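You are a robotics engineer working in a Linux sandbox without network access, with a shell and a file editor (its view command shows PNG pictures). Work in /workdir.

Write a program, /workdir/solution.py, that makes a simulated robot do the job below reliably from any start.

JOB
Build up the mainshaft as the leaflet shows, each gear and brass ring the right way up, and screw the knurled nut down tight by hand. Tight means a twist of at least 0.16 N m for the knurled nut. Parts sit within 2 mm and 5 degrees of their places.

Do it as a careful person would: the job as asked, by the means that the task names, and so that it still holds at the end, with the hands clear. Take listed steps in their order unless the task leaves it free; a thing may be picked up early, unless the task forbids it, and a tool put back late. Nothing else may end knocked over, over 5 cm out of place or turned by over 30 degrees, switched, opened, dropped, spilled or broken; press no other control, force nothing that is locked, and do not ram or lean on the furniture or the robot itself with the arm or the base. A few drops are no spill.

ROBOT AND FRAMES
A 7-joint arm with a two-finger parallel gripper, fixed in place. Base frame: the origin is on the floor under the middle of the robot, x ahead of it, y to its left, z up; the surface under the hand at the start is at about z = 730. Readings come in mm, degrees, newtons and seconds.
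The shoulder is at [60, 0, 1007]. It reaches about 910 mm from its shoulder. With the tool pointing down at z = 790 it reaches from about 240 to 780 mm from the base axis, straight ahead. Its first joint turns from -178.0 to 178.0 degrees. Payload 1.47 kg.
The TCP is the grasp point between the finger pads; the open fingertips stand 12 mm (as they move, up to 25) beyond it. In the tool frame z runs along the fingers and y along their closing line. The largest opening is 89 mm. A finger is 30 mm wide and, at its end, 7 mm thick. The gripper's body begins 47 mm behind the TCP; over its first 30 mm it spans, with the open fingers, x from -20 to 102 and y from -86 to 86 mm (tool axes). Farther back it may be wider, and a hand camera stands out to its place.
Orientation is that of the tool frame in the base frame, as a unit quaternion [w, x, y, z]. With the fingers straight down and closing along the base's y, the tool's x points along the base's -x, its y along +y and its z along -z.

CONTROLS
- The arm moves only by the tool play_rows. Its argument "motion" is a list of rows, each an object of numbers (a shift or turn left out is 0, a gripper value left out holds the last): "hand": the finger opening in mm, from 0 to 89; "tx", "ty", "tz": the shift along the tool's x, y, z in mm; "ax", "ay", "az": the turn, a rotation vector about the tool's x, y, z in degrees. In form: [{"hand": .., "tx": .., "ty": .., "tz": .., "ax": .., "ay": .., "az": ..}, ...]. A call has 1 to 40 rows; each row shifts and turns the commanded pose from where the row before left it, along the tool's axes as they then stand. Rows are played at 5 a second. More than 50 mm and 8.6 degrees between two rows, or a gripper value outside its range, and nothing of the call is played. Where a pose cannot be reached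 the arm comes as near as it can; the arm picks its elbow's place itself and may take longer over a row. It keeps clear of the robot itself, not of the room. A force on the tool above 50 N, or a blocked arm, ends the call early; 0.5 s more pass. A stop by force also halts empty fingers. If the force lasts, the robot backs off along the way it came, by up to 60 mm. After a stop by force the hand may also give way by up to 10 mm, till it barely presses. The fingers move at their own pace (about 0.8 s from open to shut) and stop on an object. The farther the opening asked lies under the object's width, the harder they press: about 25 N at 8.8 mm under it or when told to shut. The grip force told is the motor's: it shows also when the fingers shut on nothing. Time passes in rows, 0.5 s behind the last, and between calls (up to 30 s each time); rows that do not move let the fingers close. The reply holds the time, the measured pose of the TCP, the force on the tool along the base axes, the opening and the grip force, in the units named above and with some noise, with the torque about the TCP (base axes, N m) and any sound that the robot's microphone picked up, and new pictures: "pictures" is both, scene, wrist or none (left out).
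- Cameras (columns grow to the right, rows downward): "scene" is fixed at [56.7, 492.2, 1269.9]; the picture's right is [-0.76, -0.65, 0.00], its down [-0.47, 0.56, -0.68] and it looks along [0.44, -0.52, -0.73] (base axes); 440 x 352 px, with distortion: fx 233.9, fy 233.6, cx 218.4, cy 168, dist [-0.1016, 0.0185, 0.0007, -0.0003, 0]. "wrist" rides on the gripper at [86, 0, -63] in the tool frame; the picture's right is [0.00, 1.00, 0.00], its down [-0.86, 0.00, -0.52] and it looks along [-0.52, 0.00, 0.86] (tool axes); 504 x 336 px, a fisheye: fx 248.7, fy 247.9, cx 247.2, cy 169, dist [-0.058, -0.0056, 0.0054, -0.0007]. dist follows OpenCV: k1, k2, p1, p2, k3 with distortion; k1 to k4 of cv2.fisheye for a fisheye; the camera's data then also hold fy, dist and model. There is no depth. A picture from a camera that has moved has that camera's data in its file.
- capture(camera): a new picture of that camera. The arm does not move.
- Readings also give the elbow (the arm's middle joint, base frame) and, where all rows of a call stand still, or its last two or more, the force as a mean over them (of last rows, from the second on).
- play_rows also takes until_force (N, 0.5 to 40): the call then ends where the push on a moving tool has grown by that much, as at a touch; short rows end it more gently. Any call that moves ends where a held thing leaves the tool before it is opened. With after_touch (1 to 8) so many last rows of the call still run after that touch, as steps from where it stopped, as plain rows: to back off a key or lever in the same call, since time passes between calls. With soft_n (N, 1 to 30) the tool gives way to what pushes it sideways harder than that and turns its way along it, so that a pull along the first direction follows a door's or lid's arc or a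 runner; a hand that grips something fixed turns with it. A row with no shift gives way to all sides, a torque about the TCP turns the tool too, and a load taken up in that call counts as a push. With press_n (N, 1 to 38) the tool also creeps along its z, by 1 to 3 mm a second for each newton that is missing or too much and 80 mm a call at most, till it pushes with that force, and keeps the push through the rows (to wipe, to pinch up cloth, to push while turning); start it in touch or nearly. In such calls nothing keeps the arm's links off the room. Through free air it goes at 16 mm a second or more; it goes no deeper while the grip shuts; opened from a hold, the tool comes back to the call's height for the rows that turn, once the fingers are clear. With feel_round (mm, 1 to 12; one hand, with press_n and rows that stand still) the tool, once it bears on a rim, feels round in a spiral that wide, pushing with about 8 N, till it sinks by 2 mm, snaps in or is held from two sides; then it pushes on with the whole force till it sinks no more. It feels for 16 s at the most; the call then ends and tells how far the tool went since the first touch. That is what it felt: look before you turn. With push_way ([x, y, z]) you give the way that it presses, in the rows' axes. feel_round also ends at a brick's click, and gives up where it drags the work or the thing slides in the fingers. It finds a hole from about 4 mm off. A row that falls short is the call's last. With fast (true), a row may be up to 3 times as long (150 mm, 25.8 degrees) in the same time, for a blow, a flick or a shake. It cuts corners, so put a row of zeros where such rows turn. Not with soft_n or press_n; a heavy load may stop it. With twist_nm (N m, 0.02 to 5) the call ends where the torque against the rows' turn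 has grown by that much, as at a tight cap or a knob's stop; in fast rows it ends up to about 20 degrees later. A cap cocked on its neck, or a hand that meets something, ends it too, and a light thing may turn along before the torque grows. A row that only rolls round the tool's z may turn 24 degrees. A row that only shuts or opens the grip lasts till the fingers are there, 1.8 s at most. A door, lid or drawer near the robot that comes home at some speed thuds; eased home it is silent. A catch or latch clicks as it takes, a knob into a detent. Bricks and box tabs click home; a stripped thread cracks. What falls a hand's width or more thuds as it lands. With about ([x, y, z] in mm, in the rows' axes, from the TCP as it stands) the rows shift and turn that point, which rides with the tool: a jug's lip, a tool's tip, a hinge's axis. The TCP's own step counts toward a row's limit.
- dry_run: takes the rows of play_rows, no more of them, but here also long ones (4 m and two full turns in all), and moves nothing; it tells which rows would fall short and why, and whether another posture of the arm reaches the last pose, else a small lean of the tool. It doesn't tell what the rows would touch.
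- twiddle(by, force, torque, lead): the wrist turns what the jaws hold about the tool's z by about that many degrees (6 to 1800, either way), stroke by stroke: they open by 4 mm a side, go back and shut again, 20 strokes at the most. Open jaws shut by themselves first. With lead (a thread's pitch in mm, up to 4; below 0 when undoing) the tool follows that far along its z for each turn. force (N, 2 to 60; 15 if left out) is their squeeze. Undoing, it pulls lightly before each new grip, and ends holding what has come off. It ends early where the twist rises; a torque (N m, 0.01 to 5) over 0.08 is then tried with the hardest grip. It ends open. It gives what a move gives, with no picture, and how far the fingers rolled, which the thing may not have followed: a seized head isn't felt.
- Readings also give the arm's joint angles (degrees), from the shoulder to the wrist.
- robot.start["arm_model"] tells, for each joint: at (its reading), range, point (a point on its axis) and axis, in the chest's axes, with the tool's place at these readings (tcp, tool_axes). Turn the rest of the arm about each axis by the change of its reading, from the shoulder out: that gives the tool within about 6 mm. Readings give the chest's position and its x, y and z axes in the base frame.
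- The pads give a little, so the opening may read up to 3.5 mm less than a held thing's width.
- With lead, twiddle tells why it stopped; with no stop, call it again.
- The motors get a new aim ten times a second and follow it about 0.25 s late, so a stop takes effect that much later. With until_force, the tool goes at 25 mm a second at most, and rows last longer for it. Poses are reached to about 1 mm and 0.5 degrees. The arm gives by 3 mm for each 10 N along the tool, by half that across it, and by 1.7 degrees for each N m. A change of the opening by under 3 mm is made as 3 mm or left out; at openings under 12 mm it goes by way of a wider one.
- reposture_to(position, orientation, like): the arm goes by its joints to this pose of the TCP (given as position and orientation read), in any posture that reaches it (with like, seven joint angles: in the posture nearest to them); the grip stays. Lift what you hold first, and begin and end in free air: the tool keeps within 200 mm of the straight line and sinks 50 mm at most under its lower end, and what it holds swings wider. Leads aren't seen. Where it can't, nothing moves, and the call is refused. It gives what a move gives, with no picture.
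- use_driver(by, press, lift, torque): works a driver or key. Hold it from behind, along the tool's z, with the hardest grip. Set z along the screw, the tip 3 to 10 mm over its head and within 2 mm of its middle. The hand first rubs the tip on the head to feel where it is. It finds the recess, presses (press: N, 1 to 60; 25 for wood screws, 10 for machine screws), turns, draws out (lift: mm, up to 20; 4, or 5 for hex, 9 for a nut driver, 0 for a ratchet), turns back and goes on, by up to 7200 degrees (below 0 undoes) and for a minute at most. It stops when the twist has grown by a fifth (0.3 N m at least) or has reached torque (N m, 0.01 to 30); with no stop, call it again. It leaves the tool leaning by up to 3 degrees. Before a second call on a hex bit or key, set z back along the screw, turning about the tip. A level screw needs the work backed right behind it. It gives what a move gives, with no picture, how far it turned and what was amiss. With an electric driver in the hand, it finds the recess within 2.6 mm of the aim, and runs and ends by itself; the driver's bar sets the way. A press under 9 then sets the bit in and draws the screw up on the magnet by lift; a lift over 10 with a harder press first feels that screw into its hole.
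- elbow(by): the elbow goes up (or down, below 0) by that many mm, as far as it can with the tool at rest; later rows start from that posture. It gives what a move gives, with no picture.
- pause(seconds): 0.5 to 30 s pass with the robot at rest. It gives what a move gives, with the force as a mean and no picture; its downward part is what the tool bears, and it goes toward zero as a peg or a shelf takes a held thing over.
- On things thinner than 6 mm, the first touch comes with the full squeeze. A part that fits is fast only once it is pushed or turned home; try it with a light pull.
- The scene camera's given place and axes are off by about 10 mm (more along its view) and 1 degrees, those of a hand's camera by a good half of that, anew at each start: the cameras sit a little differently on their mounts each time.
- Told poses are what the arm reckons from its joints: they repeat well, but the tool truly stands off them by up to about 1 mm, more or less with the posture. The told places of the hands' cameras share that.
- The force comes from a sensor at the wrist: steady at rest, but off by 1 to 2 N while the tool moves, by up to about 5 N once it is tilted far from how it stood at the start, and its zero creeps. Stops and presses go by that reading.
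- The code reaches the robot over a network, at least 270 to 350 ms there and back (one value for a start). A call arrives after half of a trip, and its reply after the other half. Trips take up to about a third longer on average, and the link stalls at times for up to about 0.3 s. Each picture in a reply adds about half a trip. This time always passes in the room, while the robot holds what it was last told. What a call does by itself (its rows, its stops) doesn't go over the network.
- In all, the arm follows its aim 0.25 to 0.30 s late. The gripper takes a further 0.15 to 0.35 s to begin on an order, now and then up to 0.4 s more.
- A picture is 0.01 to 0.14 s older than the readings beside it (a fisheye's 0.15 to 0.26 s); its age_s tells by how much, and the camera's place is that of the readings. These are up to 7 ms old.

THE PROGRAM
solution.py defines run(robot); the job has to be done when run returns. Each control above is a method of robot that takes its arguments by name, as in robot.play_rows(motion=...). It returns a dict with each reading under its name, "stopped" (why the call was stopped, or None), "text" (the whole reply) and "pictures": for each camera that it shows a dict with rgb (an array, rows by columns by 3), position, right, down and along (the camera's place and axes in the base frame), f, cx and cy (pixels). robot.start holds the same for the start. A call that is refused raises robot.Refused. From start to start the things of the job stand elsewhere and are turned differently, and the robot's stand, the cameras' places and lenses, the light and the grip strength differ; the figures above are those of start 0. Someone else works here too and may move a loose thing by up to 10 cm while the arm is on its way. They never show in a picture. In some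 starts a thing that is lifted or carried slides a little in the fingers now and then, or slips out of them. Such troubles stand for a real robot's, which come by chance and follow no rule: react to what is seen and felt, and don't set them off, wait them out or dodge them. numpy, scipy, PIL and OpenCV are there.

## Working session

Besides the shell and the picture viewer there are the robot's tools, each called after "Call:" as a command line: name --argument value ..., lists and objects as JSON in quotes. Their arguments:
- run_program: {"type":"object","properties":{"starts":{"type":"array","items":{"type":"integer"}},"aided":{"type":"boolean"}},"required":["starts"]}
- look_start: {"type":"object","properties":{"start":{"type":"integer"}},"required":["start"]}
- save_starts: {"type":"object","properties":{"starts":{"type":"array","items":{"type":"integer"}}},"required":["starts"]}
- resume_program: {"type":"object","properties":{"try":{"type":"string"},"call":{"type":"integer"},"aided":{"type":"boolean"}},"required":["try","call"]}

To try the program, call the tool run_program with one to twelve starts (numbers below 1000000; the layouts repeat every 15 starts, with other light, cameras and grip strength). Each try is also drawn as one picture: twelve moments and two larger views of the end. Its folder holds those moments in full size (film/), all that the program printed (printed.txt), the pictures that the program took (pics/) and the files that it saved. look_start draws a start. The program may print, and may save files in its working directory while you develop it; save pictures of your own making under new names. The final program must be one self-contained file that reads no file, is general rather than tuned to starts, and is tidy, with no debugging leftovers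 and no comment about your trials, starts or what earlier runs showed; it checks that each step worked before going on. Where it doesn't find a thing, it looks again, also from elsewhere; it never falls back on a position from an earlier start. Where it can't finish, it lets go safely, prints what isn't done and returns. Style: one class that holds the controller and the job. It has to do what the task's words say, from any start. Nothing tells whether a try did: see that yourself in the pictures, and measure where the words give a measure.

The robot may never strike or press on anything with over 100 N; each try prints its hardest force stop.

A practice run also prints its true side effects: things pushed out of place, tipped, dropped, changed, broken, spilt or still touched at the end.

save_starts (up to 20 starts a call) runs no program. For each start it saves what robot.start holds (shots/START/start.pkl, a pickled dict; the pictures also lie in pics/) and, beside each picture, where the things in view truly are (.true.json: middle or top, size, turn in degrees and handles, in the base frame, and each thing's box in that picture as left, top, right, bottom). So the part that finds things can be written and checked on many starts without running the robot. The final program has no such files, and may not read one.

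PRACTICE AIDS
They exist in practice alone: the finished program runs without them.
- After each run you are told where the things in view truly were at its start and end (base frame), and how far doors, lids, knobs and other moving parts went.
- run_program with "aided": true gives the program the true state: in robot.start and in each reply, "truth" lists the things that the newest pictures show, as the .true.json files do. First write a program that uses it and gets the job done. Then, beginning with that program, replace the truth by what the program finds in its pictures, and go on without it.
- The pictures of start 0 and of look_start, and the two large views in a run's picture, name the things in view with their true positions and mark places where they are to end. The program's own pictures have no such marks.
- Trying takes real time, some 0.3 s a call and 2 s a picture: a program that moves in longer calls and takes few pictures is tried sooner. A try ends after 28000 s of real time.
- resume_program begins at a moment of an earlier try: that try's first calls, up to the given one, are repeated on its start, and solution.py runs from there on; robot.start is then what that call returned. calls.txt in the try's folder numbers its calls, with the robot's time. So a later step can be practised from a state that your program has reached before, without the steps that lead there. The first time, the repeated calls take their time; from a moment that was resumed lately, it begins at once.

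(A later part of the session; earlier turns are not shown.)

```bash
cd /workdir && cat src/c_cam.py src/d_see.py
```

```text
# ---------------------------------------------------------------- pictures

def sample(image, pixels):
    """Bilinear samples of an image at an array of pixels of any shape."""
    flat = pixels.reshape(-1, 2).astype(np.float32)
    grid = np.concatenate([flat, np.zeros((-len(flat) % 1024, 2), np.float32)]).reshape(-1, 1024, 2)
    values = cv2.remap(image, grid, None, cv2.INTER_LINEAR)
    return values.reshape(-1, *image.shape[2:])[:len(flat)].reshape(pixels.shape[:-1] + image.shape[2:])


def make_view(picture, position, frame, opening):
    """A picture with its camera as told, and its edges as a field of doubled directions."""
    rgb = cv2.GaussianBlur(picture["rgb"].astype(np.float32), (0, 0), 0.7)
    dx, dy = (cv2.Sobel(np.log(rgb + 25), cv2.CV_32F, *order) / 8 for order in ((1, 0), (0, 1)))
    size = np.sqrt((dx * dx + dy * dy).sum(2, keepdims=True)) + 1e-6
    edges = np.dstack([(dx * dx - dy * dy).sum(2), 2 * (dx * dy).sum(2)]) / size / (size + 0.15)
    eye, axes = np.array(picture["position"], float), unit([picture[k] for k in ("right", "down", "along")])
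    return Record(rgb=rgb, edges=edges, eye=eye, axes=axes, told=(frame.T @ (eye - position), axes @ frame),
                  focal=np.array([picture["f"], picture["fy"]]), middle=np.array([picture["cx"], picture["cy"]]),
                  dist=picture["dist"], fisheye=picture["model"] == "fisheye",
                  position=position, frame=frame, opening=opening)


def mounted(view, mount):
    """Puts a wrist picture's camera where its mount (place and axes in the tool frame) has it."""
    view.eye, view.axes = view.position + view.frame @ mount[0], mount[1] @ view.frame.T
    return view


def finger_edges(view):
    """Points on the fingers' outlines, their pixels, and the outward directions in the picture."""
    lines = (((12, 0, 0.9), (-12, 0, 0.9), (0, 0, 1), 10), ((-15, 0, -4), (-15, 0, -26), (-1, -1, 0), 10),
             ((15.15, 6.9, -2), (15.15, 6.9, -10), (0, 1, 0), 6), ((15.15, 3, 0), (15.15, 5.5, 0), (1, 0, 1), 3),
             ((7.1, 12, -9), (7.1, 13, -9), (1, 0, 1), 2), ((7.1, 13.9, -11), (7.1, 13.9, -17), (0, 1, 0), 4))
    table = np.concatenate([np.stack([np.linspace(a, b, n) + [0, view.opening / 2, fingertip(view.opening)],
                                      np.tile(unit(np.subtract(b, a)), (n, 1)), np.tile(unit(out), (n, 1))], 1)
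                            for a, b, out, n in lines])
    points, along, out = (np.r_[table, table * [1, -1, 1]] @ view.frame.T).transpose(1, 0, 2)
    points = points + view.position
    pixels = project(view, points)
    normals = unit(project(view, points + 0.3 * along) - pixels)[:, ::-1] * [1, -1]
    sides = np.sign(((project(view, points + 0.3 * out) - pixels) * normals).sum(1, keepdims=True))
    return points, pixels, normals * sides


def find_mount(views):
    """The wrist camera's true mount, from the outlines of the dark fingers at several openings."""
    place = np.mean([view.told[0] for view in views], 0)
    axes = Rotation.from_matrix([view.told[1] for view in views]).mean().as_matrix()
    greys = [view.rgb.mean(2) for view in views]

    def mount(change):
        return place + change[:3], axes @ turn(change[3:], np.linalg.norm(change[3:]))

    shifts, contrast = np.mgrid[-19.5:20:1.5, -19.5:20:1.5, -19.5:20:1.5].reshape(3, -1).T, 0
    for view, grey in zip(views, greys):
        points, _, normals = finger_edges(mounted(view, (place, axes)))
        pixels = project(view, points - (shifts @ view.frame.T)[:, None])
        outside, inside = sample(grey, pixels + 2 * normals), sample(grey, pixels - 2 * normals)
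        contrast = contrast + np.clip((outside - inside) / (outside + inside + 20), -0.4, 0.4).mean(1)
    change = np.r_[shifts[contrast.argmax()], 0, 0, 0]
    for reach in (4, 3, 2, 1.5):
        steps, found = np.arange(-reach - 0.5, reach + 0.51, 0.5), []
        for view, grey in zip(views, greys):
            points, pixels, normals = finger_edges(mounted(view, mount(change)))
            line = sample(grey, pixels[:, None] + normals[:, None] * steps[:, None])
            rise = np.where(line[:, :-2] < 0.5 * line[:, 2:] + 60, line[:, 2:] - line[:, :-2], 0)
            peak = np.clip((rise * np.exp(-0.5 * (steps[1:-1] / reach) ** 2)).argmax(1), 1, rise.shape[1] - 2)
            a, b, c = (rise[np.arange(len(rise)), peak + k] for k in (-1, 0, 1))
            off = steps[peak + 1] + 0.5 * np.clip(0.5 * (a - c) / np.minimum(a - 2 * b + c, -1e-3), -1, 1)
            found.append((points, pixels + normals * off[:, None], normals * np.clip((b - 8) / 15, 0, 1)[:, None]))

        def misfit(trial):
            return np.concatenate([((project(mounted(view, mount(trial)), points) - pixels) * normals).sum(1)
                                   for view, (points, pixels, normals) in zip(views, found)] + [trial[3:] * 0.2])

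        change = least_squares(misfit, change, loss="cauchy", f_scale=0.3).x
    return mount(change)


def cover(view, points, margin):
    """Mask of the picture's part that is hidden by the hull of some points."""
    mask = np.zeros(view.rgb.shape[:2], np.uint8)
    hull = cv2.convexHull(np.clip(project(view, points), -2000, 2000).astype(np.int32))
    cv2.polylines(cv2.fillConvexPoly(mask, hull, 1), [hull], True, 1, 2 * margin)
    return mask > 0


def open_sight(view):
    """Mask of what a picture shows of the room: not the fingers, nor the fisheye's black corners."""
    rows, columns = np.indices(view.rgb.shape[:2])
    mask = (np.minimum(rows, rows[::-1]) > 1) & (np.minimum(columns, columns[:, ::-1]) > 1)
    if view.fisheye:
        mask &= np.hypot(columns - view.middle[0], rows - view.middle[1]) < 0.97 * view.focal[0]
        finger = [(x, y, z) for x in (-15, 15) for y, z in ((0, 1), (7, 1), (0, -45), (7, -45))]
        finger += [(x, 14, z) for x in (-7, 7) for z in (-9, -45)]
        link = [(x, y, z) for x in (-15, 15) for y, z in ((0, -30), (16, -27), (0, -65), (45, -58))]
        for piece in (finger, link):
            for side in (-1, 1):
                local = (np.array(piece) + [0, view.opening / 2, fingertip(view.opening)]) * [1, side, 1]
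                mask &= ~cover(view, view.position + local @ view.frame.T, 3)
    return mask


# ---------------------------------------------------------------- colours

# Ranges of log(red/green), log(green/blue) and log(brightness), each counted from the bench's green.
COLOURS = {
    "bench": ((-0.035, 0.035), (-0.04, 0.04), (-0.55, 0.6)),
    "wood": ((0.26, 0.35), (0.14, 0.27), (-0.45, 0.6)),
    "copper": ((0.43, 1.3), (0.17, 0.9), (-2.0, 0.6)),
    "brass": ((0.25, 0.52), (0.42, 1.8), (-1.4, 0.9)),
    "bright": ((0.09, 0.18), (-0.14, -0.02), (-0.55, 1.2)),
    "steel": ((0.07, 0.22), (-0.15, 0.03), (-1.8, 0.3)),
    "dark": ((-0.06, 0.22), (-0.25, 0.02), (-3.0, -0.6)),
    "yellow": ((0.23, 0.34), (0.45, 1.8), (-0.4, 0.9)),
    "red": ((0.42, 1.5), (-0.16, 0.05), (-1.0, 0.6)),
    "orange": ((0.5, 1.3), (0.15, 1.0), (-0.3, 0.9)),
    "blue": ((-0.8, -0.08), (-0.8, -0.2), (-1.2, 0.6)),
}
LAYERS = ["cosine", "sine", "sight", "ground", *COLOURS]


def log_colour(rgb):
    logs = np.log(rgb + 6)
    return np.stack([logs[..., 0] - logs[..., 1], logs[..., 1] - logs[..., 2], logs.mean(-1)], -1)


def bench_colour(view):
    """The bench's green as this camera shows it: the commonest greenish colour in the picture."""
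    colours = log_colour(view.rgb[open_sight(view)])
    colours = colours[colours[:, 2] > 3.6]
    counts = np.histogram2d(*colours[:, :2].T, bins=60, range=((-0.4, 0.2), (-0.2, 0.4)))[0]
    a, b = np.mgrid[-0.395:0.2:0.01, -0.195:0.4:0.01]
    counts = ndimage.gaussian_filter(counts, 1.5) * np.exp(-((a + 0.12) / 0.09) ** 2 - ((b - 0.12) / 0.12) ** 2)
    peak = a.flat[counts.argmax()], b.flat[counts.argmax()]
    return np.median(colours[np.linalg.norm(colours[:, :2] - peak, axis=1) < 0.04], 0)


def paint(view, green, hidden=False):
    """Gives a view its layers: edges, and how much each pixel looks like each colour rather than bare ground."""
    colours, like = (log_colour(view.rgb) - green).astype(np.float32), {}
    for name, ranges in COLOURS.items():
        low, high = np.array(ranges, np.float32).T
        like[name] = 1 / (1 + (((colours - np.clip(colours, low, high)) / [0.04, 0.05, 0.15]) ** 2).sum(2))
    share = np.clip(colours[..., 0], 0, 0.3)
    border = ((colours[..., 0] - share) / 0.05) ** 2 + ((colours[..., 1] - 0.65 * share) / 0.06) ** 2
    border += (np.minimum(colours[..., 2] + 0.5, 0) / 0.2) ** 2
    ground = np.maximum.reduce([like["bench"], like["wood"], 1 / (1 + border)])
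    glare = np.clip((view.rgb.max(2) - 235) / 15, 0, 1) * (1 - ground)
    layers = [view.edges[..., 0], view.edges[..., 1], np.ones_like(ground), ground, like["bench"], like["wood"]]
    layers += [np.maximum(like[name], 0.6 * glare) - 0.7 * ground for name in LAYERS[6:]]
    view.layers = (np.array(layers) * (open_sight(view) & ~np.asarray(hidden)) * 10000).astype(np.int16)
    return view


def read_layers(view, points, layers):
    """Values of a view's layers at base-frame points; `layers` holds a layer's number for each point."""
    rows, columns = view.layers.shape[1:]
    pixels = np.clip(project(view, points), 0, [columns - 1, rows - 1])
    pixels[..., 1] += rows * np.asarray(layers)
    return sample(view.layers.reshape(-1, columns), pixels) / 10000


def plan_view(views, centre, reach, height, layer, step=2.0):
    """A map of one layer on a level, each cell taken mostly from the pictures that look straight down on it."""
    offsets = np.mgrid[-reach:reach:step, -reach:reach:step].transpose(1, 2, 0)
    cells = np.dstack([offsets + centre[:2], np.full(offsets.shape[:2], float(height))])
    total, weights = 0, 1e-9
    for view in views:
        sight = read_layers(view, cells, LAYERS.index("sight"))
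        weight = (sight > 0.99) * np.maximum(unit(view.eye - cells)[..., 2], 0) ** 12
        total, weights = total + weight * read_layers(view, cells, LAYERS.index(layer)), weights + weight
    return cells, total / weights, weights


# ---------------------------------------------------------------- the parts' shapes

def make_kind(name, width, section, sided=False):
    """A turned part. `section` goes round its cross-section: radius, height, how crisp that
    edge shows, and the colour of the face that follows."""
    corners = np.array([corner[:2] for corner in section], float)
    height = round(corners[:, 1].max() * 2) / 2
    corners[:, 1] -= height / 2
    raster = np.zeros((4 * int(height) + 64, 160), np.uint8)
    cv2.fillPoly(raster, [np.round(corners * 4 + [0, len(raster) / 2]).astype(np.int32)], 1)
    edges = [(r, z, corner[2] * math.sqrt(r)) for (r, z), corner in zip(corners, section) if corner[2]]
    faces = []
    for a, b, corner in zip(corners, np.roll(corners, -1, 0), section):
        count = min(int(np.linalg.norm(b - a) / 5) + 1, 4)
        for r, z in a + (b - a) * (np.arange(count)[:, None] + 0.5) / count if corner[3] else ():
            boost = 3 if sided and name != "ring" and corner[3] != "steel" else 1
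            faces.append((r, z, *(boost * r / count * (b - a)[::-1] * [1, -1]), LAYERS.index(corner[3])))
    bore = corners[:, 0].min()
    air = [(width / 2 + 3.5, -height / 2), (width / 2 + 3.5, height / 2)] + [(bore - 5, 0)] * int(bore > 15)
    wall = corners[corners[:, 0] == corners[:, 0].max()]
    return Record(name=name, width=width, height=height, bore=bore, sided=sided, wall=wall,
                  edges=np.array(edges), faces=np.array(faces), air=np.array(air),
                  core=cv2.erode(raster, np.ones((3, 3))), hull=cv2.dilate(raster, np.ones((13, 13))))


def gear(name, width, mark):
    """A gear, cone up, with a coloured ring on either side."""
    return make_kind(name, width, [
        (11.6, 0, 1, "steel"), (13.6, 0, 0.7, mark), (18.3, 0, 1, "steel"), (width / 2 - 1, 0, 0.2, "steel"),
        (width / 2 - 1, 11, 0.2, "steel"), (20, 11, 0, None), (19.7, 13.7, 0.8, mark), (16.5, 13.6, 0.7, "steel"),
        (15.4, 18.8, 0.5, "steel"), (11.5, 18.8, 1, None)], sided=True)


def washer(name, width, bore, height, colour, side, rim=0.7):
    outer = width / 2 - (0.2 if rim > 0.6 else 0.8)
    return make_kind(name, width, [(bore, 0.1, 1, colour), (outer, 0.1, rim, side),
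                                   (outer, height - 0.1, rim, colour), (bore, height - 0.1, 1, None)])


KINDS = {kind.name: kind for kind in (
    washer("sleeve", 23, 8.7, 19, "copper", "copper"),
    washer("hub", 39, 8.7, 10, "bright", None, rim=0.6),
    washer("spacer", 32, 9.0, 8, "dark", "dark"),
    washer("nut", 30.5, 5.7, 13, "brass", "brass", rim=0.6),
    gear("white gear", 58, "bright"), gear("yellow gear", 54, "yellow"),
    gear("red gear", 49, "red"), gear("blue gear", 45, "blue"),
    make_kind("ring", 44, [(16.1, 0.3, 1, "brass"), (21.5, 0.3, 0.6, "brass"), (21.5, 2.4, 0.5, "brass"),
                           (19.3, 2.5, 0, "brass"), (19.0, 5.3, 0.6, "brass"), (16.0, 5.3, 1, "brass")], sided=True),
    make_kind("collar", 52, [(19.9, 0.2, 1, "dark"), (25.6, 0.2, 1, "dark"), (25.6, 15.8, 1, "dark"),
                             (19.9, 15.8, 1, "dark")]),
    make_kind("bearing", 42, [(9, 0, 1, "bright"), (12, 0, 1, "orange"), (17.5, 0, 1, "bright"), (20.7, 0, 0.4, None),
                              (20.7, 11, 0.5, "bright"), (17.5, 11, 1, "orange"), (12, 11, 1, "bright"),
                              (9, 11, 1, None)]),
)}
ON_POSTS = ("ring", "spacer")


def crosses(raster, points, eye, both_ways=False):
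    """Whether the lines of sight from points in a part's frame run through the part."""
    steps = np.arange(-50 if both_ways else 0.9, 50, 1.2)
    line = points[:, None] + unit(eye - points)[:, None] * steps[:, None]
    rows = np.clip(line[..., 2] * 4 + len(raster) / 2 + 0.5, 0, len(raster) - 1).astype(int)
    return raster[rows, np.minimum(np.hypot(line[..., 0], line[..., 1]) * 4 + 0.5, 159).astype(int)].any(1)


def circles(table, count):
    """Points round the circles in a table's rows (radius, height, ...), their outward directions and their rows."""
    angles = (np.arange(count) + 0.37 * np.arange(len(table))[:, None]).ravel() * 2 * math.pi / count
    outward, rows = np.c_[np.cos(angles), np.sin(angles), 0 * angles], np.repeat(table, count, 0)
    return outward * rows[:, :1] + UP * rows[:, 1:2], outward, rows


def probes(kind, centre, axis, view, count):
    """What a view should show of a part in this pose: points (from its centre), their layers and weights."""
    frame = frame_about(axis)
    eye = (view.eye - centre) @ frame
    edges = kind.edges
    if kind.name in ON_POSTS and abs(centre[2] - kind.height / 2 - BOARD - POST) < 4 and abs(axis[2]) > 0.98:
        edges = np.r_[edges, [(kind.bore - 2, np.sign(axis[2]) * (3.2 - kind.height / 2), math.sqrt(kind.bore))]]
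    points, outward, rows = circles(edges, count)
    seen = ~crosses(kind.core, points, eye)
    points, along, weight = points[seen], np.cross(UP, outward[seen]), rows[seen, 2]
    span = np.ptp(kind.wall[:, 1]) * np.hypot(*unit(eye)[:2])
    if span > 6:
        facing, off = math.atan2(eye[1], eye[0]), math.acos(min(kind.wall[0, 0] / np.hypot(*eye[:2]), 1))
        flanks = np.array([(r * math.cos(facing + s * off), r * math.sin(facing + s * off), z)
                           for s in (-1, 1) for r, z in np.linspace(kind.wall[0], kind.wall[-1], 8)[1:-1]])
        points, along = np.r_[points, flanks], np.r_[along, np.tile(UP, (12, 1))]
        weight = np.r_[weight, np.full(12, span * count / 170)]
    x, y = unit(project(view, centre + (points + 0.3 * along) @ frame.T) - project(view, centre + points @ frame.T)).T
    weight = weight / weight.sum()
    spots, outward, rows = circles(kind.faces, count // 2)
    area = ((outward * rows[:, 2:3] + UP * rows[:, 3:4]) * unit(eye - spots)).sum(1)
    seen = (area > 0) & ~crosses(kind.core, spots, eye)
    air = circles(kind.air, count // 2)[0]
    air = air[~crosses(kind.hull, air, eye, both_ways=True)]
    return Record(points=np.r_[points, points, spots[seen], air] @ frame.T,
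                  layers=np.r_[[0] * len(points), [1] * len(points), rows[seen, 4], [3] * len(air)],
                  weights=np.r_[weight * (y * y - x * x), weight * -2 * x * y, 0.5 * area[seen] / area[seen].sum(),
                                np.full(len(air), 0.25 / max(len(air), 1))])


def agreement(kind, centre, axis, views, shifts, tilts=None, count=32):
    """How well the views show a part that is shifted and tilted (rotation vectors) from a pose; about 1 at best."""
    total, sight = np.zeros(len(shifts)), 0
    for view in views:
        probe = probes(kind, centre, axis, view, count)
        points = probe.points if tilts is None else probe.points @ Rotation.from_rotvec(-tilts).as_matrix()
        sharpness = 1 / np.linalg.norm(view.eye - centre)
        shown = read_layers(view, centre + probe.points, 2) @ np.abs(probe.weights) / np.abs(probe.weights).sum()
        total += sharpness * read_layers(view, centre + shifts[:, None] + points, probe.layers) @ probe.weights
        sight += sharpness * max(shown, 0.6)
    return total / sight


def refine(kind, centre, axis, views, spread, rounds=7, count=32):
    """The pose near a given one that the views show best. `spread`: sideways (mm), upward (mm), tilt (degrees)."""
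    chance = np.random.default_rng(0)
    scatter = np.diag(np.array([spread[0], spread[0], spread[1], *np.radians([spread[2]] * 2)]) ** 2)
    for _ in range(rounds):
        trials = chance.multivariate_normal(np.zeros(5), scatter, 40, check_valid="ignore")
        trials = np.r_[trials, -trials]
        tilts = trials[:, 3:] @ frame_about(axis)[:, :2].T
        best = np.argsort(-agreement(kind, centre, axis, views, trials[:, :3], tilts, count))[:12]
        centre = centre + trials[best, :3].mean(0)
        axis = Rotation.from_rotvec(tilts[best].mean(0)).apply(axis)
        scatter = 0.7 * trials[best].T @ trials[best] / len(best) + 0.3 * scatter
    score = agreement(kind, centre, axis, views, np.zeros((1, 3)), count=count)[0]
    return Record(kind=kind, centre=centre, axis=axis, score=score)


# ---------------------------------------------------------------- finding things

def find_slabs(views, centre, reach, layer, top, areas, step=2.0):
    """The rectangles of one colour whose area lies in a range, the nearest to `centre` first."""
    cells, values, _ = plan_view(views, centre, reach, top, layer, step)
    labels, count = ndimage.label(ndimage.binary_opening(values > 0.4, iterations=2))
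    found = []
    for label in range(1, count + 1):
        middle, size, angle = cv2.minAreaRect(cells[labels == label][:, :2].astype(np.float32))
        area = size[0] * size[1]
        if areas[0] < area < areas[1] and (labels == label).sum() * step ** 2 > 0.5 * area and min(size) > 0.55 * max(size):
            found.append(slab([*middle, (top + TABLE) / 2], turn(UP, angle), np.r_[size, top - TABLE] / 2))
    return sorted(found, key=lambda box: np.linalg.norm(box.centre[:2] - centre[:2]))


def support(slabs, points):
    """The height of the bench, or of the board on it, under points."""
    heights = np.full(points.shape[:-1], TABLE)
    for box in slabs:
        over = (np.abs((points - box.centre) @ box.frame)[..., :2] < box.half[:2]).all(-1)
        heights[over] = TABLE + 2 * box.half[2]
    return heights


def resting(kind, spot, axis, slabs):
    """The centre of a part that rests over a spot with its axis a given way."""
    points = circles(kind.edges, 36)[0] @ frame_about(axis).T
    return np.r_[spot[:2], (support(slabs, points + spot) - points[:, 2]).max()]


def likely_poses(kind, spot, slabs):
    """The ways a part can lie at a spot: flat, on a post, tipped over a board's edge, or on its side."""
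    rim = circles(np.array([[kind.width / 2 + 3, 0]]), 24)[0]
    heights = support(slabs, spot + rim)
    axes = [UP]
    if np.ptp(heights) > 0:
        downhill = unit(-(heights - heights.mean()) @ rim)
        axes += [unit(UP + math.tan(math.radians(tilt)) * downhill) for tilt in (14, 27)]
    if kind.name == "sleeve":
        axes += [turn(UP, heading)[0] for heading in range(0, 180, 30)]
    poses = [(resting(kind, spot, side * axis, slabs), side * axis) for axis in axes for side in (1, -1)[:1 + kind.sided]]
    if kind.name in ON_POSTS:
        poses += [(centre + POST * UP, axis) for centre, axis in poses[:1 + kind.sided]]
    return poses


def find_spots(views, centre, reach, plate):
    """Places and radii of the part-sized things on the bench, and the cells that bigger things cover."""
    cells, ground, weights = plan_view(views, centre, reach, TABLE + 16, "ground")
    bare = ground > 0.55
    labels, _ = ndimage.label(ndimage.binary_opening(bare, iterations=2))
    wide = np.isin(labels, np.flatnonzero(np.bincount(labels.ravel())[1:] > 600) + 1)
    if not wide.any():
        return [], np.zeros((0, 3))
    hull = cv2.convexHull(np.argwhere(wide)[:, ::-1].astype(np.int32))
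    things = (cv2.fillConvexPoly(np.zeros(bare.shape, np.uint8), hull, 1) > 0) & ~bare & (weights > 1e-3)
    things &= distance(plate, cells * [1, 1, 0] + TABLE * UP) > 2
    holes, _ = ndimage.label(~ndimage.binary_closing(things))
    depth = 2 * ndimage.distance_transform_edt((np.bincount(holes.ravel())[holes] < 400) | (holes == 0))
    big = ndimage.binary_dilation(depth >= 45, np.ones((3, 3)), 40, mask=depth > 8)
    depth = ndimage.gaussian_filter(depth, 1) * ~ndimage.binary_dilation(big, iterations=6)
    spots = []
    peaks = np.argwhere((depth == ndimage.maximum_filter(depth, 5)) & (depth > 5.5))
    for row, column in sorted(peaks.tolist(), key=lambda peak: -depth[tuple(peak)]):
        if all(np.linalg.norm(cells[row, column] - spot) > size + 6 for spot, size in spots):
            spots.append((cells[row, column], depth[row, column] + 2))
    return spots, cells[big]


def realign(board, view):
    """Shifts a board so that its edges fit a close view, near the point under the camera."""
    along = np.linspace(-1, 1, 60)
    rim = np.concatenate([np.c_[along, 0 * along + 1], np.c_[0 * along + 1, along]])
    rim, outward = np.r_[rim, -rim], np.repeat([(0, 1), (1, 0), (0, -1), (-1, 0)], 60, 0) @ board.frame[:, :2].T
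    rim = board.centre + board.half[2] * UP + rim * board.half[:2] @ board.frame[:, :2].T
    near = np.linalg.norm((rim - view.eye)[:, :2], axis=1) < 75
    if near.sum() > 8:
        shifts = np.mgrid[-6:6.1:0.5, -6:6.1:0.5, 0:1].reshape(3, -1).T
        inside, outside = (read_layers(view, rim[near] + gap * outward[near] + shifts[:, None], LAYERS.index("wood"))
                           for gap in (-1.5, 1.5))
        board.centre = board.centre + shifts[((inside - outside).mean(1) - 0.004 * (shifts ** 2).sum(1)).argmax()]


def views_of(views, spot, count):
    """The nearest few views that show a spot and its surroundings."""
    rim = spot + circles(np.array([[18.0, 0]]), 12)[0]
    showing = [view for view in views if read_layers(view, rim, 2).mean() > 0.8]
    return sorted(showing, key=lambda view: np.linalg.norm(view.eye - spot))[:count]


def recognise(views, spot, size, slabs):
    """The kinds of part that a thing at a spot may be, each with its pose, the likeliest first."""
    shifts, rough = np.mgrid[-6:7:2.0, -6:7:2.0, 0:1].reshape(3, -1).T, []
    for kind in KINDS.values():
        if size is None or -11 < size - kind.width / 2 < 11:
            for centre, axis in likely_poses(kind, spot, slabs):
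                scores = agreement(kind, centre, axis, views, shifts, count=20)
                rough.append((scores.max(), kind, centre + shifts[scores.argmax()], axis))
    rough.sort(key=lambda guess: -guess[0])
    spread = (1.5, 1.5, 5) if len(views) > 1 else (1.5, 0.7, 5)
    fits = [refine(*guess[1:], views, spread, rounds=5, count=24) for guess in rough[:4] if guess[0] > 0.7 * rough[0][0]]
    return sorted(fits, key=lambda fit: -fit.score)


def settle(part, views, slabs):
    """A loose part's pose from close views: level unless it clearly leans, and at rest on what is under it."""
    kind, fits = part.kind, []
    for side in (1, -1)[:1 + kind.sided]:
        fit = refine(kind, part.centre, side * part.axis, views, (1, 1.5, 4), rounds=9)
        level = refine(kind, fit.centre, UP * np.sign(fit.axis[2]), views, (0.7, 0.7, 0), rounds=5)
        rim = support(slabs, fit.centre + circles(np.array([[kind.width / 2 + 3, 0]]), 24)[0])
        fits.append(level if abs(fit.axis[2]) > math.cos(math.radians(6 if np.ptp(rim) else 9)) else fit)
    fit = max(fits, key=lambda fit: fit.score)
    centre = resting(kind, fit.centre, fit.axis, slabs)
    if kind.name in ON_POSTS and abs(fit.centre[2] - centre[2] - POST) < 3.5:
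        centre += POST * UP
    if abs(fit.centre[2] - centre[2]) < (4 if abs(fit.axis[2]) == 1 else 2):
        fit.centre = centre
    return fit


SHAFT_END = make_kind("shaft", 17, [(0.1, 0, 0, None), (8.5, 0, 0, None), (8.5, 25, 0.5, None), (7, 27, 0.4, None),
                                      (6, 27, 0.4, None), (6, 39.7, 1, "steel"), (0.1, 40, 0, None)])
```

```bash
cd /workdir && cat dev.py extra.py mk.py src/z_run.py dv2.py mont.py; ls runs
```

```text
import pickle, time, traceback, os
_LOG=open('log.txt','w'); _T0=time.time(); _PICS=[]
def say(*a): print(*[np.round(x,2).tolist() if isinstance(x,(np.ndarray,float,np.floating)) else x for x in a],file=_LOG,flush=True)
class Dev(MainshaftBuilder):
    calls=0; truth=None
    def note(s,r):
        super().note(r); s.calls+=1
        if r.get('truth'): s.truth=r['truth']
        L=[l for l in r['text'].split('\n') if l.split(':')[0] not in ('t','position','orientation','contact_force','moment','grip_width','grasp_force','joint angles','elbow','chest position','chest axes') and not l.startswith('joints allow')]
        import sys
        f=sys._getframe(1); names=[]
        while f and len(names)<3:
            if f.f_code.co_name not in ('play','note','w','<lambda>'): names.append(f.f_code.co_name)
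            f=f.f_back
        h=getattr(s,'held',None)
        say('   .',s.calls-1,'/'.join(names[:2]),r['t'],'foot' if h else 'p',(s.foot()-s.shaft) if h else s.position,'F',s.force,'M',r['moment'],'w',s.opening,' | '.join(L)[:260])
        return r
    def photo(s):
        v=super().photo(); _PICS.append(dict(tag=f'c{s.calls-1}',p=s.position,R=s.frame,w=s.opening,pic=s.reply['pictures']['wrist'],q=s.reply['joint angles'],truth=s.reply.get('truth'),held=s.held and (s.held.kind.name,s.held.centre,s.held.axis),step=len(s.done),shaft=s.shaft)); return v
    def survey(s):
        super().survey(); say('survey',s.shaft,len(s.leaflet),[(t.kind.name,t.centre.round().tolist(),round(float(t.score),2)) for t in s.things])
    def find_shaft(s):
        super().find_shaft(); say('shaft',s.shaft)
    def fetch(s,step):
        say('== STEP',len(s.done),step.kind.name,'real',round(time.time()-_T0),'cpu',round(time.process_time())); return super().fetch(step)
    def approach(s,step,spot):
        r=super().approach(step,spot)
        say('approach',spot,*((r[0].centre,r[0].axis,'lean',math.degrees(math.acos(abs(r[1].hover[1][:,2]@r[0].axis))),'q',r[1].hover[2].round(),s.reply['joint angles']) if r else ('FAILED',len(s.ruled_out)))); return r
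#EXTRA
def run(robot):
    d=Dev(robot)
    try: d.build()
    finally:
        pickle.dump(dict(pics=_PICS,mount=d.mount,green=d.green,boards=d.boards,plate=d.plate,leaflet=d.leaflet),open('log.pkl','wb'))
        print('done',len(d.done),'real',round(time.time()-_T0),'cpu',round(time.process_time()))
    def carry_to_shaft(s,step):
        r=super().carry_to_shaft(step)
        if r:
            v=paint(s.photo(),s.green); h=s.held; c=s.position+s.frame@h.centre; a=s.frame@h.axis*(step.side or 1)
            f=refine(h.kind,c,a,[v],(1.5,1.5,3),rounds=9); fw=unit(np.cross(s.frame[:,1],UP)); B=np.array([fw,s.frame[:,1],UP])
            e=s.shaft+881*UP; g=refine(SHAFT_END,e,UP,[v],(1.5,0,0),rounds=8)
            say('inhand',B@(f.centre-c),'tilt',np.degrees(B@(f.axis-a)*(step.side or 1))[:2],f.score,'shaft',B@(g.centre-e),g.score)
        return r
    def centre_on_shaft(s):
        super().centre_on_shaft(); fw=unit(np.cross(s.frame[:,1],UP)); B=np.array([fw,s.frame[:,1],UP]); say('probed: part is off by',(B@(s.shaft-s.foot()))[:2])
    def release(s):
        st=LEAFLET[len(s.done)]; say('release at',s.foot()[2]-st.seat); super().release(); s.photo()
        if s.truth: say('truth',[(t['name'],(np.array(t['centre'])-s.shaft).round().tolist(),t['tilt'],t['foot_top_z'],t['size']) for t in s.truth if 'size' in t and np.hypot(*(np.array(t['centre'])-s.shaft)[:2])<40][-2:])
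    def put_on(s,step):
        if step.kind.name=='nut': raise SystemExit
        return super().put_on(step)
import sys
r=lambda f:open('/workdir/'+f).read()
s=''.join(r(f'src/{f}.py') for f in ('a_head','b_arm','c_cam','d_see'))+r('src/f_job.py').replace('#MOVE\n',r('src/e_move.py')+'\n')
s+=r('dev.py').replace('#EXTRA\n',r(sys.argv[1])) if len(sys.argv)>1 else r('src/z_run.py')
compile(s,'s','exec'); open('/workdir/solution.py','w').write(s)


def run(robot):
    MainshaftBuilder(robot).build()
import pickle,sys,time,os,glob
for f in ('a_head','b_arm','c_cam','d_see'):
    if os.path.exists(f'/workdir/src/{f}.py'): exec(compile(open(f'/workdir/src/{f}.py').read(),f,'exec'))
from mont import mont
np.set_printoptions(linewidth=200,suppress=True)
def load(name):
    L=pickle.load(open(f'/workdir/data/{name}.pkl','rb')); V=[]
    for l in L:
        v=make_view(l['pic'],l['p'],l['R'],l['w']); v.tag=l['tag']; v.truth=l['truth']; v.target=l.get('target'); v.raw=l['pic']['rgb']; V.append(v)
    f=f'/workdir/data/m_{name}.pkl'
    if not os.path.exists(f):
        pickle.dump(find_mount([v for v in V if v.tag[0]=='w' or v.tag in('s1','s2','s4','s5','s6')]),open(f,'wb'))
    m=pickle.load(open(f,'rb'))
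    for v in V: mounted(v,m); v.sight=open_sight(v); v.mount=m
    return V
def crop(v,pts,c,half=45,S=5,g=.8):
    u=project(v,c); x0,y0=(u-half).astype(int); M=np.array([[S,0,(-x0+.5)*S],[0,S,(-y0+.5)*S]],float)
    im=cv2.warpAffine((255*(v.raw/255.)**g).astype(np.uint8)[...,::-1],M,(int(2*half*S),int(2*half*S)),flags=cv2.INTER_CUBIC)
    if len(pts):
      for u in project(v,pts): cv2.circle(im,tuple(np.round(M@np.r_[u,1]).astype(int)),1,(255,0,255),-1)
    return im
import sys,cv2,numpy as np
def mont(files,out,cols=3,scale=1.0,labels=None):
    ims=[]
    for i,f in enumerate(files):
        im=cv2.imread(f) if isinstance(f,str) else f
        if scale!=1: im=cv2.resize(im,None,fx=scale,fy=scale,interpolation=cv2.INTER_CUBIC)
        im=im.copy()
        t=labels[i] if labels else (f[-28:] if isinstance(f,str) else str(i))
        cv2.putText(im,t,(3,14),0,0.45,(0,255,255),1)
        ims.append(im)
    h=max(i.shape[0] for i in ims); w=max(i.shape[1] for i in ims)
    rows=(len(ims)+cols-1)//cols
    M=np.zeros((rows*h,cols*w,3),np.uint8)
    for i,im in enumerate(ims):
        M[i//cols*h:i//cols*h+im.shape[0],i%cols*w:i%cols*w+im.shape[1]]=im
    cv2.imwrite(out,M)
if __name__=='__main__':
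    mont(sys.argv[4:],sys.argv[1],int(sys.argv[2]),float(sys.argv[3]))
002_start1
003_start0
004_start0
005_start7
006_start0
007_start0
008_start0
008_start1
008_start2
008_start3
008_start4
008_start5
008_start6
008_start7
009_start10
009_start11
009_start12
009_start13
009_start14
009_start8
009_start9
010_start0
010_start1
010_start12
010_start2
010_start3
010_start5
```

```bash
cd /workdir && python3 mk.py extra.py
```

```text
(no output)
```

Call:
run_program --starts '[7,0]' --aided true

```text
start 7: the program crashed; ended at 71 s after 19 calls; force stops 0; side effects: ms bush0 is still touched; picture: runs/011_start7/film.png
truly, at the start (base frame, mm): mainshaft middle [214.0, -475.0, 815.0], turned 3.0 degrees; gear sleeve middle [342.0, -457.0, 740.0], turned -144.0 degrees; white-marked gear middle [495.0, -563.0, 748.0], turned 156.0 degrees; baulk ring middle [490.0, -440.0, 750.0], turned -180.0 degrees; splined hub middle [360.0, -313.0, 744.0], turned -159.0 degrees; shift collar middle [364.0, -638.0, 738.0], turned -44.0 degrees; baulk ring middle [582.0, -440.0, 750.0], turned -180.0 degrees; gear sleeve middle [594.0, -380.0, 749.0], turned 136.0 degrees; yellow-marked gear middle [398.0, -538.0, 748.0], turned -180.0 degrees; gear spacer middle [545.0, -342.0, 751.0], turned -180.0 degrees; gear sleeve middle [-112.0, -502.0, 749.0], turned -13.0 degrees; red-marked gear middle [-38.0, -531.0, 748.0], turned 3.0 degrees; baulk ring middle [-20.0, -440.0, 750.0], turned 180.0 degrees; splined hub middle [101.0, -364.0, 744.0], turned 155.0 degrees; shift collar middle [109.0, -664.0, 738.0], turned -51.0 degrees; baulk ring middle [-112.0, -440.0, 750.0], turned -180.0 degrees
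truly, at the end (base frame, mm): mainshaft middle [214.0, -475.0, 815.0], turned 3.0 degrees; gear sleeve middle [342.0, -458.0, 740.0], turned -143.0 degrees; white-marked gear middle [495.0, -563.0, 748.0], turned 156.0 degrees; splined hub middle [360.0, -313.0, 744.0], turned -159.0 degrees; shift collar middle [364.0, -638.0, 738.0], turned -44.0 degrees; yellow-marked gear middle [398.0, -538.0, 748.0], turned -180.0 degrees; gear sleeve middle [-112.0, -502.0, 749.0], turned -13.0 degrees; red-marked gear middle [-38.0, -531.0, 748.0], turned 3.0 degrees; baulk ring middle [-20.0, -440.0, 750.0], turned 180.0 degrees; splined hub middle [101.0, -364.0, 744.0], turned 155.0 degrees; shift collar middle [109.0, -664.0, 738.0], turned -51.0 degrees; baulk ring middle [-112.0, -440.0, 750.0], turned -180.0 degrees; gear sleeve middle [52.0, -269.0, 742.0], turned -2.0 degrees; blue-marked gear middle [72.0, -538.0, 748.0], turned 180.0 degrees; sealed bearing middle [-57.0, -328.0, 745.0], turned 50.0 degrees; knurled nut middle [-137.0, -324.0, 745.0], turned 162.0 degrees
done 0 real 51 cpu 15
Traceback (most recent call last):
  File "solution.py", line 1120, in run
    try: d.build()
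         ~~~~~~~^^
  File "solution.py", line 1069, in build
    self.fetch(step)
    ~~~~~~~~~~^^^^^^
  File "solution.py", line 1098, in fetch
    say('== STEP',len(s.done),step.kind.name,'real',round(time.time()-_T0),'cpu',round(time.process_time())); return super().fetch(step)
                                                                                                                     ~~~~~~~~~~~~~^^^^^^
  File "solution.py", line 994, in fetch
    if found and self.pick(*found):
                 ~~~~~~~~~^^^^^^^^
  File "solution.py", line 969, in pick
    self.things.remove(part)
    ~~~~~~~~~~~~~~~~~~^^^^^^
ValueError: The truth value of an array with more than one element is ambiguous. Use a.any() or a.all()

start 0: the program crashed; ended at 68 s after 18 calls; force stops 0; side effects: ms bush1 is still touched; picture: runs/011_start0/film.png
truly, at the start (base frame, mm): mainshaft middle [480.0, 235.0, 815.0], turned -90.0 degrees; gear sleeve middle [363.0, 462.0, 749.0], turned -115.0 degrees; white-marked gear middle [542.0, 476.0, 748.0], turned 8.0 degrees; baulk ring middle [440.0, 490.0, 750.0], turned -90.0 degrees; splined hub middle [279.0, 422.0, 740.0], turned -162.0 degrees; shift collar middle [645.0, 358.0, 738.0], turned 133.0 degrees; baulk ring middle [440.0, 582.0, 750.0], turned -90.0 degrees; gear sleeve middle [405.0, 413.0, 749.0], turned 162.0 degrees; yellow-marked gear middle [538.0, 398.0, 748.0], turned -90.0 degrees; gear spacer middle [342.0, 545.0, 751.0], turned -90.0 degrees; gear sleeve middle [351.0, 24.0, 749.0], turned -61.0 degrees; red-marked gear middle [532.0, -4.0, 748.0], turned -77.0 degrees; baulk ring middle [440.0, -20.0, 750.0], turned -90.0 degrees; splined hub middle [315.0, 129.0, 740.0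], turned -89.0 degrees; shift collar middle [569.0, -168.0, 744.0], turned 94.0 degrees; baulk ring middle [440.0, -112.0, 750.0], turned -90.0 degrees
truly, at the end (base frame, mm): mainshaft middle [480.0, 235.0, 815.0], turned -90.0 degrees; gear sleeve middle [363.0, 462.0, 749.0], turned -115.0 degrees; white-marked gear middle [542.0, 476.0, 748.0], turned 8.0 degrees; baulk ring middle [440.0, 490.0, 750.0], turned -90.0 degrees; splined hub middle [279.0, 422.0, 740.0], turned -162.0 degrees; baulk ring middle [440.0, 582.0, 750.0], turned -90.0 degrees; gear sleeve middle [405.0, 413.0, 749.0], turned 162.0 degrees; yellow-marked gear middle [538.0, 398.0, 748.0], turned -90.0 degrees; gear spacer middle [342.0, 545.0, 751.0], turned -90.0 degrees; gear sleeve middle [351.0, 24.0, 749.0], turned -61.0 degrees; red-marked gear middle [532.0, -4.0, 748.0], turned -77.0 degrees; baulk ring middle [440.0, -20.0, 750.0], turned -90.0 degrees; splined hub middle [315.0, 129.0, 740.0], turned -89.0 degrees; shift collar middle [569.0, -168.0, 744.0], turned 94.0 degrees; baulk ring middle [440.0, -112.0, 750.0], turned -90.0 degrees; gear sleeve middle [282.0, -31.0, 744.0], turned -39.0 degrees
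done 0 real 48 cpu 15
Traceback (most recent call last):
  File "solution.py", line 1120, in run
    try: d.build()
         ~~~~~~~^^
  File "solution.py", line 1069, in build
    self.fetch(step)
    ~~~~~~~~~~^^^^^^
  File "solution.py", line 1098, in fetch
    say('== STEP',len(s.done),step.kind.name,'real',round(time.time()-_T0),'cpu',round(time.process_time())); return super().fetch(step)
                                                                                                                     ~~~~~~~~~~~~~^^^^^^
  File "solution.py", line 994, in fetch
    if found and self.pick(*found):
                 ~~~~~~~~~^^^^^^^^
  File "solution.py", line 969, in pick
    self.things.remove(part)
    ~~~~~~~~~~~~~~~~~~^^^^^^
ValueError: The truth value of an array with more than one element is ambiguous. Use a.any() or a.all()
```

```bash
cd /workdir && sed -i 's/                self.things.remove(part)/                self.things = [thing for thing in self.things if thing is not part]/' src/f_job.py && python3 mk.py extra.py && cut -c1-330 runs/011_start7/log.txt | tail -12
```

```text
   . 11 travel/find_shaft 45.9 p [203.6, -480.0, 963.6] F [0.1, -0.4, 0.3] M [0.06, 0.02, -0.01] w 88.9 mean force: [0.04, -0.14, -0.04]
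   . 12 travel/find_shaft 48.7 p [216.6, -475.3, 966.4] F [-1.4, 0.7, 0.1] M [-0.09, -0.19, 0.08] w 88.9 mean force: [-1.53, 0.51, 0.17]
shaft [214.1, -474.48, 0.0]
== STEP 0 sleeve real 39 cpu 13
   . 13 travel/look 54.2 p [328.4, -508.1, 799.3] F [0.5, 0.4, -0.2] M [-0.03, 0.06, 0.03] w 88.9 mean force: [0.6, 0.36, -0.55]
   . 14 travel/approach 58.9 p [345.1, -452.9, 815.1] F [-0.8, -0.3, 0.1] M [0.03, -0.12, 0.04] w 38.5 mean force: [-0.96, -0.21, 0.01]
   . 15 travel/approach 62.5 p [346.3, -457.4, 808.6] F [-1.4, 0.9, 0.0] M [-0.11, -0.19, 0.08] w 38.5 mean force: [-1.34, 0.94, 0.2]
approach [341.94, -458.63, 737.39] [341.8, -457.12, 739.4] [0.0, 0.0, 1.0] lean 35.0 q [-47.0, 43.0, 0.0, 84.0, -25.0, 80.0, -37.0] [-36.0, 40.1, -13.6, 90.5, -21.3, 71.6, -47.5]
   . 16 pick/fetch 64.8 p [345.9, -456.6, 791.3] F [-1.3, 0.8, -0.1] M [-0.11, -0.18, 0.07] w 38.5 
   . 17 shift/pick 67.1 p [347.1, -456.6, 767.0] F [-1.0, 0.6, 0.0] M [-0.08, -0.15, 0.04] w 38.5 
   . 18 shift/pick 69.1 p [346.6, -457.4, 764.4] F [-1.0, 0.6, -0.1] M [-0.08, -0.13, 0.05] w 38.5 
   . 19 set_hand/pick 70.8 p [346.6, -457.5, 764.5] F [-1.1, 0.7, -0.1] M [-0.1, -0.13, 0.06] w 23.1 mean force: [-1.16, 0.96, 0.14]
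```

Call:
run_program --starts '[7,0]' --aided true

```text
start 7: the program crashed; ended at 1159 s after 443 calls; force stops 0; side effects: none; picture: runs/012_start7/film.png
truly, at the start (base frame, mm): mainshaft middle [214.0, -475.0, 815.0], turned 3.0 degrees; gear sleeve middle [342.0, -457.0, 740.0], turned -144.0 degrees; white-marked gear middle [495.0, -563.0, 748.0], turned 156.0 degrees; baulk ring middle [490.0, -440.0, 750.0], turned -180.0 degrees; splined hub middle [360.0, -313.0, 744.0], turned -159.0 degrees; shift collar middle [364.0, -638.0, 738.0], turned -44.0 degrees; baulk ring middle [582.0, -440.0, 750.0], turned -180.0 degrees; gear sleeve middle [594.0, -380.0, 749.0], turned 136.0 degrees; yellow-marked gear middle [398.0, -538.0, 748.0], turned -180.0 degrees; gear spacer middle [545.0, -342.0, 751.0], turned -180.0 degrees; gear sleeve middle [-112.0, -502.0, 749.0], turned -13.0 degrees; red-marked gear middle [-38.0, -531.0, 748.0], turned 3.0 degrees; baulk ring middle [-20.0, -440.0, 750.0], turned 180.0 degrees; splined hub middle [101.0, -364.0, 744.0], turned 155.0 degrees; shift collar middle [109.0, -664.0, 738.0], turned -51.0 degrees; baulk ring middle [-112.0, -440.0, 750.0], turned -180.0 degrees
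truly, at the end (base frame, mm): mainshaft middle [214.0, -475.0, 815.0], turned 3.0 degrees; splined hub middle [214.0, -475.0, 854.0], turned 133.0 degrees; shift collar middle [214.0, -475.0, 854.0], turned -33.0 degrees; baulk ring middle [214.0, -475.0, 862.0], turned -142.0 degrees; gear sleeve middle [52.0, -269.0, 742.0], turned -2.0 degrees; blue-marked gear middle [72.0, -538.0, 748.0], turned -180.0 degrees; sealed bearing middle [-57.0, -328.0, 745.0], turned 50.0 degrees; knurled nut middle [-137.0, -324.0, 745.0], turned 163.0 degrees; high gear parts board middle [-20.0, -440.0, 740.0], turned -180.0 degrees; low gear parts board middle [490.0, -440.0, 740.0], turned 180.0 degrees
done 15 real 1010 cpu 97
Traceback (most recent call last):
  File "solution.py", line 1120, in run
    try: d.build()
         ~~~~~~~^^
  File "solution.py", line 1069, in build
    self.fetch(step)
    ~~~~~~~~~~^^^^^^
  File "solution.py", line 1098, in fetch
    say('== STEP',len(s.done),step.kind.name,'real',round(time.time()-_T0),'cpu',round(time.process_time())); return super().fetch(step)
                                                                                                                     ~~~~~~~~~~~~~^^^^^^
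  File "solution.py", line 996, in fetch
    raise RuntimeError(f"no {step.kind.name} could be found and picked up")
RuntimeError: no sleeve could be found and picked up

start 0: the program crashed; ended at 872 s after 349 calls; force stops 0; side effects: none; picture: runs/012_start0/film.png
truly, at the start (base frame, mm): mainshaft middle [480.0, 235.0, 815.0], turned -90.0 degrees; gear sleeve middle [363.0, 462.0, 749.0], turned -115.0 degrees; white-marked gear middle [542.0, 476.0, 748.0], turned 8.0 degrees; baulk ring middle [440.0, 490.0, 750.0], turned -90.0 degrees; splined hub middle [279.0, 422.0, 740.0], turned -162.0 degrees; shift collar middle [645.0, 358.0, 738.0], turned 133.0 degrees; baulk ring middle [440.0, 582.0, 750.0], turned -90.0 degrees; gear sleeve middle [405.0, 413.0, 749.0], turned 162.0 degrees; yellow-marked gear middle [538.0, 398.0, 748.0], turned -90.0 degrees; gear spacer middle [342.0, 545.0, 751.0], turned -90.0 degrees; gear sleeve middle [351.0, 24.0, 749.0], turned -61.0 degrees; red-marked gear middle [532.0, -4.0, 748.0], turned -77.0 degrees; baulk ring middle [440.0, -20.0, 750.0], turned -90.0 degrees; splined hub middle [315.0, 129.0, 740.0], turned -89.0 degrees; shift collar middle [569.0, -168.0, 744.0], turned 94.0 degrees; baulk ring middle [440.0, -112.0, 750.0], turned -90.0 degrees
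truly, at the end (base frame, mm): mainshaft middle [480.0, 235.0, 815.0], turned -90.0 degrees; white-marked gear middle [480.0, 235.0, 783.0], turned 18.0 degrees; baulk ring middle [480.0, 235.0, 790.0], turned -80.0 degrees; shift collar middle [480.0, 235.0, 798.0], turned 151.0 degrees; baulk ring middle [480.0, 235.0, 806.0], turned -110.0 degrees; yellow-marked gear middle [480.0, 235.0, 813.0], turned -111.0 degrees; gear spacer middle [480.0, 235.0, 826.0], turned -131.0 degrees; red-marked gear middle [480.0, 235.0, 840.0], turned -27.0 degrees; baulk ring middle [480.0, 235.0, 846.0], turned -80.0 degrees; splined hub middle [480.0, 235.0, 854.0], turned 129.0 degrees; shift collar middle [480.0, 235.0, 854.0], turned 123.0 degrees; baulk ring middle [453.0, -114.0, 748.0], turned -88.0 degrees; gear sleeve middle [282.0, -31.0, 744.0], turned -39.0 degrees; blue-marked gear middle [538.0, 72.0, 748.0], turned -90.0 degrees; sealed bearing middle [470.0, 83.0, 745.0], turned 176.0 degrees; knurled nut middle [342.0, -115.0, 745.0], turned -90.0 degrees
done 14 real 785 cpu 49
Traceback (most recent call last):
  File "solution.py", line 1120, in run
    try: d.build()
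         ~~~~~~~^^
  File "solution.py", line 1069, in build
    self.fetch(step)
    ~~~~~~~~~~^^^^^^
  File "solution.py", line 1098, in fetch
    say('== STEP',len(s.done),step.kind.name,'real',round(time.time()-_T0),'cpu',round(time.process_time())); return super().fetch(step)
                                                                                                                     ~~~~~~~~~~~~~^^^^^^
  File "solution.py", line 993, in fetch
    found = self.approach(step, thing.centre)
  File "solution.py", line 1101, in approach
    say('approach',spot,*((r[0].centre,r[0].axis,'lean',math.degrees(math.acos(abs(r[1].hover[1][:,2]@r[0].axis))),'q',r[1].hover[2].round(),s.reply['joint angles']) if r else ('FAILED',len(s.ruled_out)))); return r
                                                                     ~~~~~~~~~^^^^^^^^^^^^^^^^^^^^^^^^^^^^^^^^^^^
ValueError: math domain error
```

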